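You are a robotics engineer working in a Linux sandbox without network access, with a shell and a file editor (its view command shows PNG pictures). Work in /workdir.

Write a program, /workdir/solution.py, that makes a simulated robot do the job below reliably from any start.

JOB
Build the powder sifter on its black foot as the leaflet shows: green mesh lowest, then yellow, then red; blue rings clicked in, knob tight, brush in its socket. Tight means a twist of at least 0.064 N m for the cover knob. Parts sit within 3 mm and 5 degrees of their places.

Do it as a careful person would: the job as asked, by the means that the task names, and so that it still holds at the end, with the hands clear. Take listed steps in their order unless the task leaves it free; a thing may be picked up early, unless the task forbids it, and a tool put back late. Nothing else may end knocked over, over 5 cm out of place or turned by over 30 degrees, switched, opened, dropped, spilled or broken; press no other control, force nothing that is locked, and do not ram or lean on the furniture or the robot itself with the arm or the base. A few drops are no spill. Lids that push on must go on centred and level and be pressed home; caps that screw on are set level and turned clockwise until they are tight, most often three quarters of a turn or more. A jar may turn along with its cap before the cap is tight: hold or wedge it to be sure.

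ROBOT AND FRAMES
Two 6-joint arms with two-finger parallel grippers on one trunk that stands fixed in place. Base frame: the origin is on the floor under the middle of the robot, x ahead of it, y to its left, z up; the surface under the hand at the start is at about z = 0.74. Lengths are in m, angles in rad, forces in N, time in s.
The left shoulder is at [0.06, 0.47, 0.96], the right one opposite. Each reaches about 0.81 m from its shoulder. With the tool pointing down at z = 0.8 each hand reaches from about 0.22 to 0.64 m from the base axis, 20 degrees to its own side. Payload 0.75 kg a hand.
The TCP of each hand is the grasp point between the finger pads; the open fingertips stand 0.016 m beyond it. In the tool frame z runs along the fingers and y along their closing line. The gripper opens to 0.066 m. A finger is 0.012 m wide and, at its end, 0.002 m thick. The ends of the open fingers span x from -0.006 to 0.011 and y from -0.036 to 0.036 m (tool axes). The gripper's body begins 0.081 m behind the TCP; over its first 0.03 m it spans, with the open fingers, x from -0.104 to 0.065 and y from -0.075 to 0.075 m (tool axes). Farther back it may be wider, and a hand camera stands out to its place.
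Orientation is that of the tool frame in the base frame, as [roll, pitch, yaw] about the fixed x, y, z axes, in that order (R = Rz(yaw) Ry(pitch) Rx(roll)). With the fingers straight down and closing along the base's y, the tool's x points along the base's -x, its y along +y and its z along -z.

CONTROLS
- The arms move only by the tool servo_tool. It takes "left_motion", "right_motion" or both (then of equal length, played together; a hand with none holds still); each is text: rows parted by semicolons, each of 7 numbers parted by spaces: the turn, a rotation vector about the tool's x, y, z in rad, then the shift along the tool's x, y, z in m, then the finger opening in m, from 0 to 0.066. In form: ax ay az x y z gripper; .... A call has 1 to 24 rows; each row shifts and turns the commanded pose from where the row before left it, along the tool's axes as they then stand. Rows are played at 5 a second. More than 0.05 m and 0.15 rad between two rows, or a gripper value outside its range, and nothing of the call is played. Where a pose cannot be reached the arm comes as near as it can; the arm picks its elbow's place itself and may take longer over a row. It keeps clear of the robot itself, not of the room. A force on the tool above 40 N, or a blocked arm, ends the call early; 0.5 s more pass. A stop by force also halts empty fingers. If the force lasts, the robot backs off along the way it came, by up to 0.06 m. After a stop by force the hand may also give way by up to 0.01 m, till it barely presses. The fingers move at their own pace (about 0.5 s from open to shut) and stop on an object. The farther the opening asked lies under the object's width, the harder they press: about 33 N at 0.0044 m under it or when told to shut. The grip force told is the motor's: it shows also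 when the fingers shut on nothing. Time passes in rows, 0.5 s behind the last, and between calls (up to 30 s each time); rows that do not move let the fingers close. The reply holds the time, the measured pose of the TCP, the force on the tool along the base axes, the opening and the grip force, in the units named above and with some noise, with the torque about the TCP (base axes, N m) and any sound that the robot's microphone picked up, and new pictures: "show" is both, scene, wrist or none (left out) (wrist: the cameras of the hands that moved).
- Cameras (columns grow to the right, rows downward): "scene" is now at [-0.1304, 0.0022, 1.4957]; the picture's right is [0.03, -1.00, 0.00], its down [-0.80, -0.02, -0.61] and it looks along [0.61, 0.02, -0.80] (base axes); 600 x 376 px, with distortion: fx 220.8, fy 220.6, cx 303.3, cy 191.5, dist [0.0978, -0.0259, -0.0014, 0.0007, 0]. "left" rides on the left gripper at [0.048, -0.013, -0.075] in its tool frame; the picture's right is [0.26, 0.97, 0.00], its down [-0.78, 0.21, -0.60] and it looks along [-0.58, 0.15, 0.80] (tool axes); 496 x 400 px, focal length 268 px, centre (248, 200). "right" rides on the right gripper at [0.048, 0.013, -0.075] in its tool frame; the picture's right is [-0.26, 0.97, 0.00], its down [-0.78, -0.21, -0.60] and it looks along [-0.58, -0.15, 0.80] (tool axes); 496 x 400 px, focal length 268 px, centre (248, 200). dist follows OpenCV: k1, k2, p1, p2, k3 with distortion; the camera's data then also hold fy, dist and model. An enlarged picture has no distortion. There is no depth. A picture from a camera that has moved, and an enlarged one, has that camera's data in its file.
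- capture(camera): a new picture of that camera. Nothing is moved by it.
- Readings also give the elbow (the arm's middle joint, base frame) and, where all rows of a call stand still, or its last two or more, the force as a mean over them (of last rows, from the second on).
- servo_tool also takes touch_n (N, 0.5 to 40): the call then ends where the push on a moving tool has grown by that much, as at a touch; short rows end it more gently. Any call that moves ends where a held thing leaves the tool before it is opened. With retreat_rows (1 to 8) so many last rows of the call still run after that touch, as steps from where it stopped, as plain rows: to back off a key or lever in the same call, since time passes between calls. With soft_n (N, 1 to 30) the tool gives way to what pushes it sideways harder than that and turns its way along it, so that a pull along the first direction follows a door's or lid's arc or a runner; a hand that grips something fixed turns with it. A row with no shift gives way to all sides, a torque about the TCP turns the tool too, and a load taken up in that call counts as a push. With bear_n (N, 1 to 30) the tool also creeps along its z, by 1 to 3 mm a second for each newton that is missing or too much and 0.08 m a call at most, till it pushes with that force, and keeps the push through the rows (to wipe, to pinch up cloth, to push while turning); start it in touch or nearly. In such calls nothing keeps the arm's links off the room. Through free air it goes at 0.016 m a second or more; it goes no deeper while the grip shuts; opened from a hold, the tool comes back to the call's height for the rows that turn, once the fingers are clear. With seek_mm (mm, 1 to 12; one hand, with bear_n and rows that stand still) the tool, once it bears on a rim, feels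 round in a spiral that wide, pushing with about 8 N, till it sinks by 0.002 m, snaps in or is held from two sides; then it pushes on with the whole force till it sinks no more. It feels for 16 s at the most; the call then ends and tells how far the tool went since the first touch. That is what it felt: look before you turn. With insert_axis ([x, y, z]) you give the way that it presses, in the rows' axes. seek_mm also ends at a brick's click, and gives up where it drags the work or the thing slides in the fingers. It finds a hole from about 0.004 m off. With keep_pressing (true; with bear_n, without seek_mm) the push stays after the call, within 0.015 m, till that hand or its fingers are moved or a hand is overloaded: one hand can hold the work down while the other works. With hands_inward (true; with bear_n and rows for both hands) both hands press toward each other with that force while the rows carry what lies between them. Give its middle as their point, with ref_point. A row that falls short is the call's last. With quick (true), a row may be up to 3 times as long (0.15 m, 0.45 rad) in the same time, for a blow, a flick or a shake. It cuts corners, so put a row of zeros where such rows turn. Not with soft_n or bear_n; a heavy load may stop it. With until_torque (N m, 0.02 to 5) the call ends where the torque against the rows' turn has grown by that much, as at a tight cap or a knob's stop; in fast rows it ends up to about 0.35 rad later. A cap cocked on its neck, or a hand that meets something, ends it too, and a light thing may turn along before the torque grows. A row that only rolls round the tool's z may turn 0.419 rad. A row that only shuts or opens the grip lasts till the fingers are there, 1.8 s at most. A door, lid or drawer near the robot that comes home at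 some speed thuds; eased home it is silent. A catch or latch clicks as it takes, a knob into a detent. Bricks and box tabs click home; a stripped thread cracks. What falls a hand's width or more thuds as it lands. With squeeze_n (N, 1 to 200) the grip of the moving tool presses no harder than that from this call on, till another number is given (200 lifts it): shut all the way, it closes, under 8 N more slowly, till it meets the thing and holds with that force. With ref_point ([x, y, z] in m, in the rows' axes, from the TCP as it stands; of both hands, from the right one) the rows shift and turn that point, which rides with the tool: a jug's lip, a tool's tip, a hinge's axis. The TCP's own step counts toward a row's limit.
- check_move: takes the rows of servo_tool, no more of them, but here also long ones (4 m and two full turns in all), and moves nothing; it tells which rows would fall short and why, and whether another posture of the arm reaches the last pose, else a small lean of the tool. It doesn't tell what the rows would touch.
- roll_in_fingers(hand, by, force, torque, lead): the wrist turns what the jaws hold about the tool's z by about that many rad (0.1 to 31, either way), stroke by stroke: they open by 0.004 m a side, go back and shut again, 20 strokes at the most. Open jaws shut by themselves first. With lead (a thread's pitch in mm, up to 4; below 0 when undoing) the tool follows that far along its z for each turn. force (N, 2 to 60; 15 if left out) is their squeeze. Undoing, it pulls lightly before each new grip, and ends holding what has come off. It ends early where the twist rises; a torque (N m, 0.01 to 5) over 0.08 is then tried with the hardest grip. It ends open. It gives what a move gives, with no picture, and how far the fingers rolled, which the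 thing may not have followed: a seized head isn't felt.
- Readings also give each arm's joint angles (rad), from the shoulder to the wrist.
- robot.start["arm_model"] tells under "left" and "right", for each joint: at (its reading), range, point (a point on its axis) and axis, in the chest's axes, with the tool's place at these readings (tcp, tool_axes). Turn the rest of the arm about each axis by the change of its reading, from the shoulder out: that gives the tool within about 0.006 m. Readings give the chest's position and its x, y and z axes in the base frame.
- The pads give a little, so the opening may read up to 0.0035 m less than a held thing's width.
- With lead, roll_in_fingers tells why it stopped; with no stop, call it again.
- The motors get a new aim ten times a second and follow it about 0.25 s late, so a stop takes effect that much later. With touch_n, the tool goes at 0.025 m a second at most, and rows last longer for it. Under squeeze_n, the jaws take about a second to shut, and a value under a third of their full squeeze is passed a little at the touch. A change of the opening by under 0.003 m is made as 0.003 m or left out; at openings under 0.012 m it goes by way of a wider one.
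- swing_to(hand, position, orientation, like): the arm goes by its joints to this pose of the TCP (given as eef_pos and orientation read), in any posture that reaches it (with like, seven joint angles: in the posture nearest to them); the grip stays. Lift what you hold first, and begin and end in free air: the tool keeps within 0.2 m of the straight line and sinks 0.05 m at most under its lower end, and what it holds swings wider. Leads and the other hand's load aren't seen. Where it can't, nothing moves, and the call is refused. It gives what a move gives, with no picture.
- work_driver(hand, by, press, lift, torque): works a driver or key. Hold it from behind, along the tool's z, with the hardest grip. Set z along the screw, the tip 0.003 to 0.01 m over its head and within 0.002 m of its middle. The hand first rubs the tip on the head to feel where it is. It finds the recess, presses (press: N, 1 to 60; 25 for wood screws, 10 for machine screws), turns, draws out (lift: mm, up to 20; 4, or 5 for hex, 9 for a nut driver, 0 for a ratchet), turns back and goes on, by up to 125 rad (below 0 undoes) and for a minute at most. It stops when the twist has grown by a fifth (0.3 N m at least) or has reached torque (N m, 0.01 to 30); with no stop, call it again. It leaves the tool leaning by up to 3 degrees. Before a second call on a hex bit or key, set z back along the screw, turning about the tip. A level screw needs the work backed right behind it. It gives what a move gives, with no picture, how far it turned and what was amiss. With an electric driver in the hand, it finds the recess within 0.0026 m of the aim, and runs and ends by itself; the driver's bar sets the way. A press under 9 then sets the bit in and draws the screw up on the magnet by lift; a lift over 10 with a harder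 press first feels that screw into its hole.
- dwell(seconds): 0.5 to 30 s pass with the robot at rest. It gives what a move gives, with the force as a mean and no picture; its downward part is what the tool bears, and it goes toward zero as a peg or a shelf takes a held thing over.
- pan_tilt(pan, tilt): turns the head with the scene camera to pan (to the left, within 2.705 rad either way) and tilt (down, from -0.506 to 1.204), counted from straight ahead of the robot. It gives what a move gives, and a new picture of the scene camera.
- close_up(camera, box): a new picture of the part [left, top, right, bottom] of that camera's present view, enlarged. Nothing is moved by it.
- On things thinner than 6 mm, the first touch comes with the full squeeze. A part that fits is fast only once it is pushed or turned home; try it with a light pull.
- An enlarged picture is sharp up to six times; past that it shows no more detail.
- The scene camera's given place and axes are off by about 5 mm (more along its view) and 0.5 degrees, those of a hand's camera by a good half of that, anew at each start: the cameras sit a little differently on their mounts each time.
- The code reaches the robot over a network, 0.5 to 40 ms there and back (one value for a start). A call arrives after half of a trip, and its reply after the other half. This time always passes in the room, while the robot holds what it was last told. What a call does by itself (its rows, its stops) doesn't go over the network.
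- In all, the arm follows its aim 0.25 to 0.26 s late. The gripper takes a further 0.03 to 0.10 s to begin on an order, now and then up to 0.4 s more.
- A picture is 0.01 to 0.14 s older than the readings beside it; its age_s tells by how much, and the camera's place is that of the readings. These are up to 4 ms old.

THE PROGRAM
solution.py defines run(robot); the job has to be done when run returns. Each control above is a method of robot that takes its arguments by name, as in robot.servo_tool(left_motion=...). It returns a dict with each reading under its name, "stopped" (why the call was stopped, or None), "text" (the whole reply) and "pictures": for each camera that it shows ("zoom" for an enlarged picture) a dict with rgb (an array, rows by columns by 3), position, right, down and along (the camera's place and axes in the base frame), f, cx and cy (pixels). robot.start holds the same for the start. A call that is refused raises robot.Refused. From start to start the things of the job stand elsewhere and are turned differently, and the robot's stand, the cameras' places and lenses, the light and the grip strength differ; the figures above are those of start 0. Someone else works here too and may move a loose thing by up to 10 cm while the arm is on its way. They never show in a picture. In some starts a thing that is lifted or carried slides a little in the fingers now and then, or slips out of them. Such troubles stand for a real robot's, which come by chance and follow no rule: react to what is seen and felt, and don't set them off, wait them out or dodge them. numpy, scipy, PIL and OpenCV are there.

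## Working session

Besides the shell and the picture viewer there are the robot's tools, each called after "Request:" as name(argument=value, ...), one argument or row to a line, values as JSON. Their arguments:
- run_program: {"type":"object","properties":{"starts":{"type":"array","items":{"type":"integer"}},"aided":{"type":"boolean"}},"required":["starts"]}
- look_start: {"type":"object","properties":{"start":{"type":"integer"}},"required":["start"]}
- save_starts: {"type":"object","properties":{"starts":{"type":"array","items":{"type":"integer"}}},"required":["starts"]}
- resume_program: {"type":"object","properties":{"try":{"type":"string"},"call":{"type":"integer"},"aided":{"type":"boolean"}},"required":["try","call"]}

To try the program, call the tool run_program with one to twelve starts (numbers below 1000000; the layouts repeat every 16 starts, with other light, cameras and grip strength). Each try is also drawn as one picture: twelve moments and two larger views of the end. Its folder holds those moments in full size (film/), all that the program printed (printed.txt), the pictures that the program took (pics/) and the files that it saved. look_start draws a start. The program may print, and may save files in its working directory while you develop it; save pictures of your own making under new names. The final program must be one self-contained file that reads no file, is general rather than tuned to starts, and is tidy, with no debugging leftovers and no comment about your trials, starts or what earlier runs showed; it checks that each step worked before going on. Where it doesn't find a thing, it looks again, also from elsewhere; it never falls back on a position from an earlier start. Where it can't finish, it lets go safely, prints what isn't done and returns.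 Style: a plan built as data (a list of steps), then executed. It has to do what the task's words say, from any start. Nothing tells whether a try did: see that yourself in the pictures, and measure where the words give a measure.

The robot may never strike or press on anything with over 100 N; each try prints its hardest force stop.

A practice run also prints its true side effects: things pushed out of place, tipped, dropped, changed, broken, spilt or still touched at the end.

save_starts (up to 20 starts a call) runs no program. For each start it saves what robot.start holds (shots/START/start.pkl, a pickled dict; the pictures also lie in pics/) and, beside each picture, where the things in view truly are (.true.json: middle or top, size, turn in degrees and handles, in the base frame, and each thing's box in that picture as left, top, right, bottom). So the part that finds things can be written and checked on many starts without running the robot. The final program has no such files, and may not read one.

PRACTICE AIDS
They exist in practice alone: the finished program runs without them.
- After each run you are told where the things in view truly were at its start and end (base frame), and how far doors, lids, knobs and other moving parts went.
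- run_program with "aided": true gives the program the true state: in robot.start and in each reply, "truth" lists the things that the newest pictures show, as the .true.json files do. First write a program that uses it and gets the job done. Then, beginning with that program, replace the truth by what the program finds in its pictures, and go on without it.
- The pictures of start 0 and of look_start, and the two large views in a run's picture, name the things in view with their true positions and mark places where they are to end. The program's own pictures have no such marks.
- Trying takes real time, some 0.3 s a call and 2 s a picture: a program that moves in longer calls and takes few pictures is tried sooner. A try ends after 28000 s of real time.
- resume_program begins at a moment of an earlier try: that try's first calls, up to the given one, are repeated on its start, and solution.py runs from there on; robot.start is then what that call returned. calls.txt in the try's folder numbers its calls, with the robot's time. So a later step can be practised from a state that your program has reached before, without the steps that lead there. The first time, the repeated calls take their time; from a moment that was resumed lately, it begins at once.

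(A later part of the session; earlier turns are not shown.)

Request:
run_program(
  starts=[1015,1020,1021,1022,1023,1024,1025,1026,1027,1028,1029,1031],
)

```text
start 1015: the program ran to its end; ended at 1281 s after 1207 calls; force stops 0; side effects: none; picture: runs/033_start1015/film.png
truly, at the start (base frame, m): sifter pan middle [0.523, 0.144, 0.77], turned -164.0 degrees; sifter frame middle [0.361, 0.086, 0.77], turned 87.0 degrees; green fine mesh middle [0.38, -0.145, 0.763], turned -90.0 degrees; lump sweeper middle [0.516, 0.41, 0.759], turned 89.0 degrees; sifter frame middle [0.332, 0.236, 0.77], turned -7.0 degrees; yellow medium mesh middle [0.388, -0.454, 0.763], turned 71.0 degrees; lump sweeper middle [0.626, 0.442, 0.759], turned -93.0 degrees; sifter frame middle [0.367, 0.428, 0.77], turned -113.0 degrees; red coarse mesh middle [0.33, -0.277, 0.763], turned 26.0 degrees; lump sweeper middle [0.39, -0.022, 0.759], turned -86.0 degrees; sifter cover middle [0.627, 0.287, 0.769], turned 83.0 degrees; sieve brush middle [0.6, 0.381, 0.811], turned -90.0 degrees; blue clamp ring middle [0.6, -0.145, 0.762], turned -90.0 degrees; blue clamp ring middle [0.6, -0.273, 0.762], turned -90.0 degrees; blue clamp ring middle [0.644, -0.464, 0.757], turned -33.0 degrees; cover knob middle [0.512, -0.363, 0.761], turned 26.0 degrees
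truly, at the end (base frame, m): sifter pan middle [0.54, -0.011, 0.784], turned -116.0 degrees; sifter frame middle [0.539, -0.01, 0.856], turned 71.0 degrees; sifter frame middle [0.54, -0.01, 0.814], turned 55.0 degrees; sifter frame middle [0.54, -0.01, 0.898], turned -143.0 degrees; sifter cover middle [0.541, -0.01, 0.938], turned -168.0 degrees; sieve brush middle [0.456, -0.011, 0.826], turned -3.0 degrees; blue clamp ring middle [0.54, -0.01, 0.918], turned -163.0 degrees; blue clamp ring middle [0.539, -0.01, 0.876], turned -51.0 degrees; blue clamp ring middle [0.54, -0.01, 0.834], turned 5.0 degrees; cover knob middle [0.541, -0.01, 0.953], turned -20.0 degrees
The sifter is built.

start 1020: the program ran to its end; ended at 1200 s after 1010 calls; force stops 0; side effects: none; picture: runs/033_start1020/film.png
truly, at the start (base frame, m): sifter pan middle [0.6, 0.075, 0.77], turned -90.0 degrees; sifter frame middle [0.335, 0.058, 0.77], turned -7.0 degrees; green fine mesh middle [0.332, -0.091, 0.763], turned 66.0 degrees; lump sweeper middle [0.457, 0.057, 0.759], turned -172.0 degrees; sifter frame middle [0.38, 0.203, 0.77], turned -90.0 degrees; yellow medium mesh middle [0.38, -0.475, 0.763], turned -22.0 degrees; lump sweeper middle [0.547, 0.396, 0.759], turned 75.0 degrees; sifter frame middle [0.38, 0.331, 0.77], turned -90.0 degrees; red coarse mesh middle [0.38, -0.323, 0.763], turned -90.0 degrees; lump sweeper middle [0.443, -0.207, 0.759], turned -50.0 degrees; sifter cover middle [0.639, 0.234, 0.769], turned 59.0 degrees; sieve brush middle [0.6, 0.331, 0.811], turned -90.0 degrees; blue clamp ring middle [0.6, -0.195, 0.762], turned -90.0 degrees; blue clamp ring middle [0.6, -0.323, 0.762], turned -90.0 degrees;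 blue clamp ring middle [0.653, -0.517, 0.757], turned 148.0 degrees; cover knob middle [0.505, -0.425, 0.761], turned -57.0 degrees
truly, at the end (base frame, m): sifter pan middle [0.539, -0.059, 0.784], turned -142.0 degrees; sifter frame middle [0.539, -0.059, 0.814], turned -16.0 degrees; sifter frame middle [0.54, -0.059, 0.856], turned -6.0 degrees; sifter frame middle [0.54, -0.06, 0.898], turned -121.0 degrees; sifter cover middle [0.54, -0.059, 0.938], turned -94.0 degrees; sieve brush middle [0.456, -0.06, 0.825], turned -29.0 degrees; blue clamp ring middle [0.54, -0.06, 0.918], turned -117.0 degrees; blue clamp ring middle [0.54, -0.059, 0.876], turned -53.0 degrees; blue clamp ring middle [0.539, -0.059, 0.834], turned -174.0 degrees; cover knob middle [0.54, -0.059, 0.953], turned -79.0 degrees
The sifter is built.

start 1021: the program ran to its end; ended at 1182 s after 1363 calls; force stops 0; side effects: none; picture: runs/033_start1021/film.png
truly, at the start (base frame, m): sifter pan middle [0.6, 0.125, 0.77], turned -90.0 degrees; sifter frame middle [0.343, 0.051, 0.77], turned 56.0 degrees; green fine mesh middle [0.346, -0.099, 0.763], turned -161.0 degrees; lump sweeper middle [0.498, 0.216, 0.759], turned 0.0 degrees; sifter frame middle [0.38, 0.253, 0.77], turned -90.0 degrees; yellow medium mesh middle [0.387, -0.438, 0.763], turned 71.0 degrees; lump sweeper middle [0.531, 0.377, 0.759], turned -137.0 degrees; sifter frame middle [0.398, 0.453, 0.768], turned -21.0 degrees; red coarse mesh middle [0.329, -0.266, 0.763], turned -22.0 degrees; lump sweeper middle [0.453, -0.236, 0.759], turned 7.0 degrees; sifter cover middle [0.6, 0.253, 0.769], turned -90.0 degrees; sieve brush middle [0.6, 0.381, 0.811], turned -90.0 degrees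; blue clamp ring middle [0.6, -0.145, 0.762], turned -90.0 degrees; blue clamp ring middle [0.6, -0.273, 0.762], turned -90.0 degrees; blue clamp ring middle [0.652, -0.413, 0.762], turned 63.0 degrees; cover knob middle [0.529, -0.389, 0.761], turned -128.0 degrees
truly, at the end (base frame, m): sifter pan middle [0.539, -0.009, 0.784], turned -167.0 degrees; sifter frame middle [0.539, -0.01, 0.856], turned 63.0 degrees; sifter frame middle [0.539, -0.009, 0.814], turned -35.0 degrees; sifter frame middle [0.54, -0.009, 0.898], turned 146.0 degrees; sifter cover middle [0.54, -0.01, 0.938], turned 94.0 degrees; sieve brush middle [0.456, -0.009, 0.825], turned -1.0 degrees; blue clamp ring middle [0.539, -0.01, 0.876], turned -101.0 degrees; blue clamp ring middle [0.539, -0.009, 0.834], turned -42.0 degrees; blue clamp ring middle [0.54, -0.009, 0.918], turned 81.0 degrees; cover knob middle [0.54, -0.01, 0.953], turned -116.0 degrees
The sifter is built.

start 1022: the program ran to its end; ended at 1161 s after 1356 calls; force stops 0; side effects: none; picture: runs/033_start1022/film.png
truly, at the start (base frame, m): sifter pan middle [0.6, 0.175, 0.77], turned -90.0 degrees; sifter frame middle [0.38, 0.175, 0.77], turned -90.0 degrees; green fine mesh middle [0.353, 0.04, 0.763], turned 78.0 degrees; lump sweeper middle [0.52, 0.306, 0.759], turned 142.0 degrees; sifter frame middle [0.38, 0.331, 0.77], turned 107.0 degrees; yellow medium mesh middle [0.414, -0.419, 0.761], turned 178.0 degrees; lump sweeper middle [0.515, 0.423, 0.759], turned -88.0 degrees; sifter frame middle [0.35, 0.491, 0.767], turned -91.0 degrees; red coarse mesh middle [0.377, -0.194, 0.763], turned 95.0 degrees; lump sweeper middle [0.483, -0.214, 0.759], turned -20.0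 degrees; sifter cover middle [0.658, 0.351, 0.769], turned -177.0 degrees; sieve brush middle [0.6, 0.431, 0.811], turned -90.0 degrees; blue clamp ring middle [0.6, -0.095, 0.762], turned -90.0 degrees; blue clamp ring middle [0.6, -0.223, 0.762], turned -90.0 degrees; blue clamp ring middle [0.664, -0.359, 0.761], turned 114.0 degrees; cover knob middle [0.518, -0.364, 0.761], turned 148.0 degrees
truly, at the end (base frame, m): sifter pan middle [0.54, 0.041, 0.784], turned -124.0 degrees; sifter frame middle [0.541, 0.042, 0.856], turned -19.0 degrees; sifter frame middle [0.54, 0.042, 0.814], turned 167.0 degrees; sifter frame middle [0.54, 0.042, 0.898], turned 87.0 degrees; sifter cover middle [0.54, 0.042, 0.938], turned -35.0 degrees; sieve brush middle [0.456, 0.041, 0.825], turned -10.0 degrees; blue clamp ring middle [0.54, 0.042, 0.918], turned -162.0 degrees; blue clamp ring middle [0.541, 0.042, 0.876], turned -158.0 degrees; blue clamp ring middle [0.54, 0.042, 0.834], turned 154.0 degrees; cover knob middle [0.54, 0.042, 0.953], turned -26.0 degrees
The sifter is built.

start 1023: the program ran to its end; ended at 1159 s after 1009 calls; force stops 0; side effects: none; picture: runs/033_start1023/film.png
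truly, at the start (base frame, m): sifter pan middle [0.376, 0.118, 0.77], turned -1.0 degrees; sifter frame middle [0.354, -0.014, 0.77], turned 101.0 degrees; green fine mesh middle [0.38, -0.145, 0.763], turned -90.0 degrees; lump sweeper middle [0.492, 0.412, 0.759], turned 110.0 degrees; sifter frame middle [0.595, 0.148, 0.77], turned 104.0 degrees; yellow medium mesh middle [0.353, -0.437, 0.763], turned -168.0 degrees; lump sweeper middle [0.446, 0.289, 0.759], turned 131.0 degrees; sifter frame middle [0.356, 0.403, 0.77], turned -8.0 degrees; red coarse mesh middle [0.38, -0.273, 0.763], turned -90.0 degrees; lump sweeper middle [0.538, -0.43, 0.759], turned 36.0 degrees; sifter cover middle [0.654, 0.298, 0.769], turned 86.0 degrees; sieve brush middle [0.6, 0.381, 0.811], turned -90.0 degrees; blue clamp ring middle [0.6, -0.145, 0.762], turned -90.0 degrees; blue clamp ring middle [0.6, -0.273, 0.762], turned -90.0 degrees; blue clamp ring middle [0.669, -0.445, 0.757], turned 58.0 degrees; cover knob middle [0.49, -0.287, 0.761], turned 32.0 degrees
truly, at the end (base frame, m): sifter pan middle [0.539, -0.011, 0.784], turned -3.0 degrees; sifter frame middle [0.538, -0.01, 0.814], turned 150.0 degrees; sifter frame middle [0.538, -0.01, 0.856], turned 77.0 degrees; sifter frame middle [0.539, -0.009, 0.898], turned -14.0 degrees; sifter cover middle [0.54, -0.01, 0.938], turned -138.0 degrees; sieve brush middle [0.456, -0.009, 0.825], turned -10.0 degrees; blue clamp ring middle [0.539, -0.009, 0.918], turned -134.0 degrees; blue clamp ring middle [0.538, -0.01, 0.876], turned -36.0 degrees; blue clamp ring middle [0.538, -0.01, 0.834], turned 111.0 degrees; cover knob middle [0.54, -0.01, 0.953], turned -14.0 degrees
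The sifter is built.

start 1024: the program ran to its end; ended at 1319 s after 1667 calls; force stops 0; side effects: none; picture: runs/033_start1024/film.png
truly, at the start (base frame, m): sifter pan middle [0.55, 0.025, 0.77], turned -90.0 degrees; sifter frame middle [0.33, 0.025, 0.77], turned -90.0 degrees; green fine mesh middle [0.292, -0.212, 0.763], turned 30.0 degrees; lump sweeper middle [0.293, -0.086, 0.759], turned 28.0 degrees; sifter frame middle [0.33, 0.153, 0.77], turned -90.0 degrees; yellow medium mesh middle [0.373, -0.529, 0.763], turned -6.0 degrees; lump sweeper middle [0.451, 0.353, 0.753], turned 150.0 degrees; sifter frame middle [0.33, 0.281, 0.77], turned -90.0 degrees; red coarse mesh middle [0.307, -0.358, 0.763], turned 102.0 degrees; lump sweeper middle [0.44, -0.273, 0.759], turned 133.0 degrees; sifter cover middle [0.55, 0.153, 0.769], turned -90.0 degrees; sieve brush middle [0.55, 0.281, 0.811], turned -90.0 degrees; blue clamp ring middle [0.55, -0.245, 0.762], turned -90.0 degrees; blue clamp ring middle [0.55, -0.373, 0.762], turned -90.0 degrees; blue clamp ring middle [0.586, -0.519, 0.762], turned -49.0 degrees; cover knob middle [0.468, -0.418, 0.761], turned -178.0 degrees
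truly, at the end (base frame, m): sifter pan middle [0.489, -0.111, 0.784], turned -61.0 degrees; sifter frame middle [0.489, -0.11, 0.814], turned -136.0 degrees; sifter frame middle [0.489, -0.11, 0.856], turned 143.0 degrees; sifter frame middle [0.49, -0.11, 0.898], turned -81.0 degrees; sifter cover middle [0.49, -0.109, 0.938], turned 125.0 degrees; sieve brush middle [0.405, -0.11, 0.826], turned -9.0 degrees; blue clamp ring middle [0.49, -0.11, 0.918], turned -144.0 degrees; blue clamp ring middle [0.489, -0.11, 0.876], turned -122.0 degrees; blue clamp ring middle [0.489, -0.11, 0.834], turned -30.0 degrees; cover knob middle [0.49, -0.109, 0.953], turned -45.0 degrees
The sifter is built.

start 1025: the program ran to its end; ended at 1222 s after 1068 calls; force stops 0; side effects: none; picture: runs/033_start1025/film.png
truly, at the start (base frame, m): sifter pan middle [0.6, 0.125, 0.77], turned -90.0 degrees; sifter frame middle [0.363, 0.079, 0.77], turned 94.0 degrees; green fine mesh middle [0.336, -0.057, 0.763], turned 53.0 degrees; lump sweeper middle [0.491, 0.168, 0.759], turned -102.0 degrees; sifter frame middle [0.333, 0.249, 0.77], turned 8.0 degrees; yellow medium mesh middle [0.436, -0.424, 0.763], turned 28.0 degrees; lump sweeper middle [0.494, 0.409, 0.759], turned -117.0 degrees; sifter frame middle [0.38, 0.381, 0.77], turned -90.0 degrees; red coarse mesh middle [0.345, -0.251, 0.763], turned 87.0 degrees; lump sweeper middle [0.318, -0.362, 0.759], turned 119.0 degrees; sifter cover middle [0.545, 0.29, 0.769], turned -98.0 degrees; sieve brush middle [0.6, 0.381, 0.811], turned -90.0 degrees; blue clamp ring middle [0.6, -0.145, 0.762], turned -90.0 degrees; blue clamp ring middle [0.6, -0.273, 0.762], turned -90.0 degrees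; blue clamp ring middle [0.609, -0.436, 0.762], turned -109.0 degrees; cover knob middle [0.488, -0.112, 0.761], turned -92.0 degrees
truly, at the end (base frame, m): sifter pan middle [0.539, -0.012, 0.784], turned -136.0 degrees; sifter frame middle [0.539, -0.011, 0.814], turned 104.0 degrees; sifter frame middle [0.541, -0.011, 0.898], turned 69.0 degrees; sifter frame middle [0.54, -0.011, 0.856], turned -24.0 degrees; sifter cover middle [0.541, -0.01, 0.938], turned 66.0 degrees; sieve brush middle [0.455, -0.01, 0.825], turned -13.0 degrees; blue clamp ring middle [0.541, -0.011, 0.918], turned -104.0 degrees; blue clamp ring middle [0.54, -0.011, 0.876], turned -12.0 degrees; blue clamp ring middle [0.539, -0.011, 0.834], turned -21.0 degrees; cover knob middle [0.541, -0.01, 0.953], turned 79.0 degrees
The sifter is built.

start 1026: the program ran to its end; ended at 1330 s after 1267 calls; force stops 0; side effects: none; picture: runs/033_start1026/film.png
truly, at the start (base frame, m): sifter pan middle [0.6, 0.125, 0.77], turned -90.0 degrees; sifter frame middle [0.334, 0.093, 0.77], turned 35.0 degrees; green fine mesh middle [0.341, -0.091, 0.763], turned -58.0 degrees; lump sweeper middle [0.665, 0.438, 0.757], turned -151.0 degrees; sifter frame middle [0.38, 0.253, 0.77], turned -90.0 degrees; yellow medium mesh middle [0.369, -0.45, 0.763], turned 85.0 degrees; lump sweeper middle [0.483, 0.441, 0.759], turned 110.0 degrees; sifter frame middle [0.346, 0.448, 0.766], turned -98.0 degrees; red coarse mesh middle [0.348, -0.234, 0.763], turned 136.0 degrees; lump sweeper middle [0.489, -0.184, 0.759], turned 81.0 degrees; sifter cover middle [0.495, 0.269, 0.769], turned 179.0 degrees; sieve brush middle [0.6, 0.381, 0.811], turned -90.0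 degrees; blue clamp ring middle [0.6, -0.145, 0.762], turned -90.0 degrees; blue clamp ring middle [0.6, -0.273, 0.762], turned -90.0 degrees; blue clamp ring middle [0.591, -0.416, 0.762], turned 163.0 degrees; cover knob middle [0.474, -0.375, 0.761], turned 31.0 degrees
truly, at the end (base frame, m): sifter pan middle [0.54, -0.011, 0.784], turned -130.0 degrees; sifter frame middle [0.539, -0.01, 0.814], turned 2.0 degrees; sifter frame middle [0.539, -0.011, 0.856], turned -90.0 degrees; sifter frame middle [0.54, -0.011, 0.898], turned -33.0 degrees; sifter cover middle [0.541, -0.01, 0.938], turned 60.0 degrees; sieve brush middle [0.456, -0.009, 0.825], turned -12.0 degrees; blue clamp ring middle [0.54, -0.011, 0.918], turned 180.0 degrees; blue clamp ring middle [0.539, -0.01, 0.834], turned -81.0 degrees; blue clamp ring middle [0.539, -0.011, 0.876], turned 165.0 degrees; cover knob middle [0.541, -0.01, 0.953], turned 124.0 degrees
The sifter is built.

start 1027: the program ran to its end; ended at 1465 s after 1326 calls; force stops 0; side effects: none; picture: runs/033_start1027/film.png
truly, at the start (base frame, m): sifter pan middle [0.6, 0.125, 0.77], turned -90.0 degrees; sifter frame middle [0.336, 0.126, 0.77], turned -84.0 degrees; green fine mesh middle [0.333, -0.143, 0.763], turned -137.0 degrees; lump sweeper middle [0.488, 0.401, 0.759], turned 56.0 degrees; sifter frame middle [0.38, 0.253, 0.77], turned -90.0 degrees; yellow medium mesh middle [0.344, -0.431, 0.763], turned 148.0 degrees; lump sweeper middle [0.459, 0.107, 0.759], turned -1.0 degrees; sifter frame middle [0.38, 0.381, 0.77], turned -90.0 degrees; red coarse mesh middle [0.356, -0.292, 0.763], turned -62.0 degrees; lump sweeper middle [0.373, 0.003, 0.759],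 turned 106.0 degrees; sifter cover middle [0.572, 0.259, 0.769], turned -157.0 degrees; sieve brush middle [0.6, 0.381, 0.811], turned -90.0 degrees; blue clamp ring middle [0.6, -0.145, 0.762], turned -90.0 degrees; blue clamp ring middle [0.6, -0.273, 0.762], turned -90.0 degrees; blue clamp ring middle [0.59, -0.442, 0.762], turned -106.0 degrees; cover knob middle [0.463, -0.453, 0.761], turned 14.0 degrees
truly, at the end (base frame, m): sifter pan middle [0.54, -0.01, 0.784], turned -125.0 degrees; sifter frame middle [0.539, -0.009, 0.814], turned -103.0 degrees; sifter frame middle [0.538, -0.009, 0.856], turned -54.0 degrees; sifter frame middle [0.539, -0.01, 0.898], turned -91.0 degrees; sifter cover middle [0.54, -0.009, 0.938], turned -45.0 degrees; sieve brush middle [0.456, -0.009, 0.825], turned -11.0 degrees; blue clamp ring middle [0.539, -0.01, 0.918], turned -139.0 degrees; blue clamp ring middle [0.538, -0.009, 0.876], turned -64.0 degrees; blue clamp ring middle [0.539, -0.009, 0.834], turned -52.0 degrees; cover knob middle [0.54, -0.009, 0.953], turned 170.0 degrees
The sifter is built.

start 1028: the program ran to its end; ended at 1160 s after 1189 calls; force stops 0; side effects: none; picture: runs/033_start1028/film.png
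truly, at the start (base frame, m): sifter pan middle [0.6, 0.125, 0.77], turned -90.0 degrees; sifter frame middle [0.344, 0.062, 0.77], turned 121.0 degrees; green fine mesh middle [0.34, -0.083, 0.763], turned -26.0 degrees; lump sweeper middle [0.48, 0.119, 0.759], turned -114.0 degrees; sifter frame middle [0.38, 0.253, 0.77], turned -90.0 degrees; yellow medium mesh middle [0.478, -0.445, 0.763], turned -1.0 degrees; lump sweeper middle [0.488, 0.293, 0.759], turned -88.0 degrees; sifter frame middle [0.487, 0.437, 0.77], turned -151.0 degrees; red coarse mesh middle [0.45, -0.322, 0.763], turned 91.0 degrees; lump sweeper middle [0.311, -0.346, 0.757], turned -88.0 degrees; sifter cover middle [0.627, 0.276, 0.769], turned 8.0 degrees; sieve brush middle [0.6, 0.381, 0.811], turned -90.0 degrees; blue clamp ring middle [0.6, -0.145, 0.762], turned -90.0 degrees; blue clamp ring middle [0.6, -0.273, 0.762], turned -90.0 degrees; blue clamp ring middle [0.62, -0.462, 0.76], turned 34.0 degrees; cover knob middle [0.358, -0.418, 0.761], turned 20.0 degrees
truly, at the end (base frame, m): sifter pan middle [0.54, -0.01, 0.784], turned -124.0 degrees; sifter frame middle [0.539, -0.01, 0.814], turned 142.0 degrees; sifter frame middle [0.539, -0.01, 0.856], turned -20.0 degrees; sifter frame middle [0.539, -0.01, 0.898], turned -124.0 degrees; sifter cover middle [0.539, -0.009, 0.938], turned -130.0 degrees; sieve brush middle [0.457, -0.009, 0.825], turned -10.0 degrees; blue clamp ring middle [0.539, -0.01, 0.876], turned -99.0 degrees; blue clamp ring middle [0.539, -0.01, 0.834], turned -17.0 degrees; blue clamp ring middle [0.539, -0.01, 0.918], turned 105.0 degrees; cover knob middle [0.539, -0.009, 0.953], turned 21.0 degrees
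The sifter is built.

start 1029: the program ran to its end; ended at 1344 s after 1266 calls; force stops 0; side effects: none; picture: runs/033_start1029/film.png
truly, at the start (base frame, m): sifter pan middle [0.6, 0.025, 0.77], turned -90.0 degrees; sifter frame middle [0.38, 0.025, 0.77], turned -90.0 degrees; green fine mesh middle [0.38, -0.245, 0.763], turned -90.0 degrees; lump sweeper middle [0.489, 0.173, 0.759], turned -93.0 degrees; sifter frame middle [0.338, 0.19, 0.77], turned -38.0 degrees; yellow medium mesh middle [0.416, -0.542, 0.763], turned 176.0 degrees; lump sweeper middle [0.502, 0.339, 0.76], turned -128.0 degrees; sifter frame middle [0.339, 0.35, 0.766], turned -64.0 degrees; red coarse mesh middle [0.349, -0.388, 0.763], turned 9.0 degrees; lump sweeper middle [0.355, -0.136, 0.759], turned -72.0 degrees; sifter cover middle [0.609, 0.18, 0.769], turned 13.0 degrees; sieve brush middle [0.6, 0.281, 0.811], turned -90.0 degrees; blue clamp ring middle [0.6, -0.245, 0.762], turned -90.0 degrees; blue clamp ring middle [0.6, -0.373, 0.762], turned -90.0 degrees; blue clamp ring middle [0.662, -0.564, 0.757], turned 40.0 degrees; cover knob middle [0.464, -0.396, 0.761], turned -47.0 degrees
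truly, at the end (base frame, m): sifter pan middle [0.539, -0.11, 0.784], turned -58.0 degrees; sifter frame middle [0.539, -0.109, 0.814], turned -89.0 degrees; sifter frame middle [0.539, -0.11, 0.856], turned -85.0 degrees; sifter frame middle [0.54, -0.11, 0.898], turned 154.0 degrees; sifter cover middle [0.54, -0.109, 0.938], turned -136.0 degrees; sieve brush middle [0.456, -0.11, 0.825], turned -37.0 degrees; blue clamp ring middle [0.539, -0.109, 0.834], turned -57.0 degrees; blue clamp ring middle [0.539, -0.11, 0.876], turned -71.0 degrees; blue clamp ring middle [0.54, -0.11, 0.918], turned 52.0 degrees; cover knob middle [0.54, -0.109, 0.953], turned 89.0 degrees
The sifter is built.

start 1031: the program ran to its end; ended at 1307 s after 1404 calls; force stops 0; side effects: none; picture: runs/033_start1031/film.png
truly, at the start (base frame, m): sifter pan middle [0.523, 0.144, 0.77], turned -164.0 degrees; sifter frame middle [0.361, 0.086, 0.77], turned 87.0 degrees; green fine mesh middle [0.38, -0.145, 0.763], turned -90.0 degrees; lump sweeper middle [0.516, 0.41, 0.759], turned 89.0 degrees; sifter frame middle [0.332, 0.236, 0.77], turned -7.0 degrees; yellow medium mesh middle [0.388, -0.454, 0.763], turned 71.0 degrees; lump sweeper middle [0.626, 0.442, 0.759], turned -93.0 degrees; sifter frame middle [0.367, 0.428, 0.77], turned -113.0 degrees; red coarse mesh middle [0.33, -0.277, 0.763], turned 26.0 degrees; lump sweeper middle [0.39, -0.022, 0.759], turned -86.0 degrees; sifter cover middle [0.627, 0.287, 0.769], turned 83.0 degrees; sieve brush middle [0.6, 0.381, 0.811], turned -90.0 degrees; blue clamp ring middle [0.6, -0.145, 0.762], turned -90.0 degrees; blue clamp ring middle [0.6, -0.273, 0.762], turned -90.0 degrees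; blue clamp ring middle [0.644, -0.464, 0.757], turned -33.0 degrees; cover knob middle [0.512, -0.363, 0.761], turned 26.0 degrees
truly, at the end (base frame, m): sifter pan middle [0.539, -0.01, 0.784], turned -115.0 degrees; sifter frame middle [0.538, -0.011, 0.856], turned 101.0 degrees; sifter frame middle [0.539, -0.011, 0.814], turned 80.0 degrees; sifter frame middle [0.539, -0.01, 0.898], turned -88.0 degrees; sifter cover middle [0.54, -0.01, 0.938], turned -103.0 degrees; sieve brush middle [0.456, -0.01, 0.825], turned -4.0 degrees; blue clamp ring middle [0.539, -0.01, 0.918], turned -107.0 degrees; blue clamp ring middle [0.538, -0.011, 0.876], turned -18.0 degrees; blue clamp ring middle [0.539, -0.011, 0.834], turned 30.0 degrees; cover knob middle [0.54, -0.01, 0.953], turned -130.0 degrees
The sifter is built.
```

```bash
cd /workdir; cmp solution.py dev/final_r33.py && echo same; wc -l solution.py; python3 -m py_compile solution.py && echo compiles; grep -nE "open\(|pickle|np\.load|imread|truth|DBG" solution.py | head; ls runs | tail -14; ls runs/033_start1031
```

```text
same
2119 solution.py
compiles
032_start1018
032_start1019
033_start1015
033_start1020
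033_start1021
033_start1022
033_start1023
033_start1024
033_start1025
033_start1026
033_start1027
033_start1028
033_start1029
033_start1031
calls.txt
film
film.png
pics
printed.txt
solution.py
```

View /workdir/runs/033_start1031/film.png

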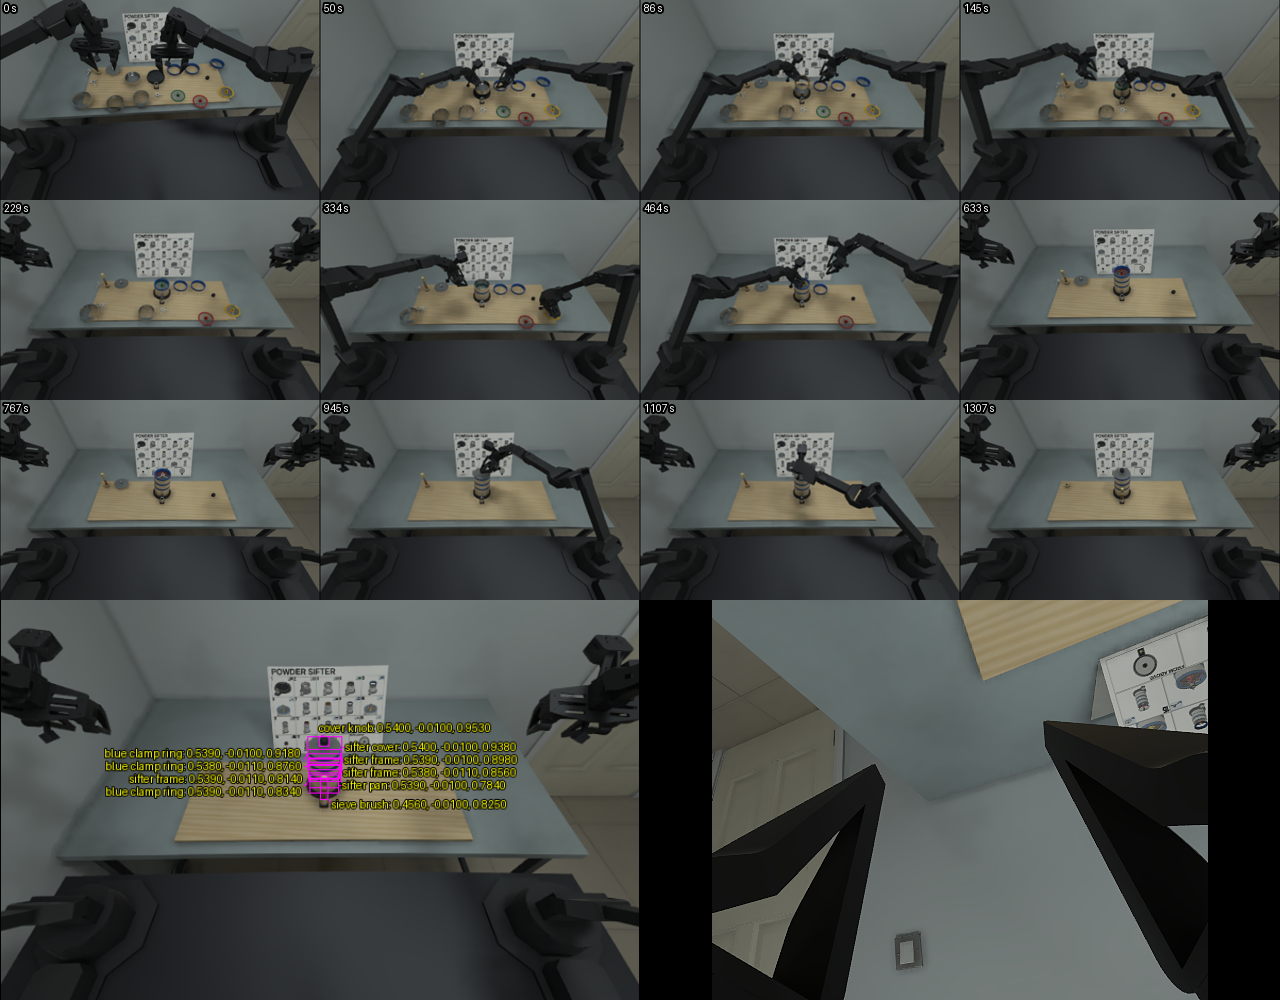

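```bash
cd /workdir; for d in runs/033_start*; do echo "== $d"; cmp $d/solution.py solution.py && echo same; cat $d/printed.txt | tail -8; done
```

```text
== runs/033_start1015
same
The sifter is built.
== runs/033_start1020
same
The sifter is built.
== runs/033_start1021
same
The sifter is built.
== runs/033_start1022
same
The sifter is built.
== runs/033_start1023
same
The sifter is built.
== runs/033_start1024
same
The sifter is built.
== runs/033_start1025
same
The sifter is built.
== runs/033_start1026
same
The sifter is built.
== runs/033_start1027
same
The sifter is built.
== runs/033_start1028
same
The sifter is built.
== runs/033_start1029
same
The sifter is built.
== runs/033_start1031
same
The sifter is built.
```

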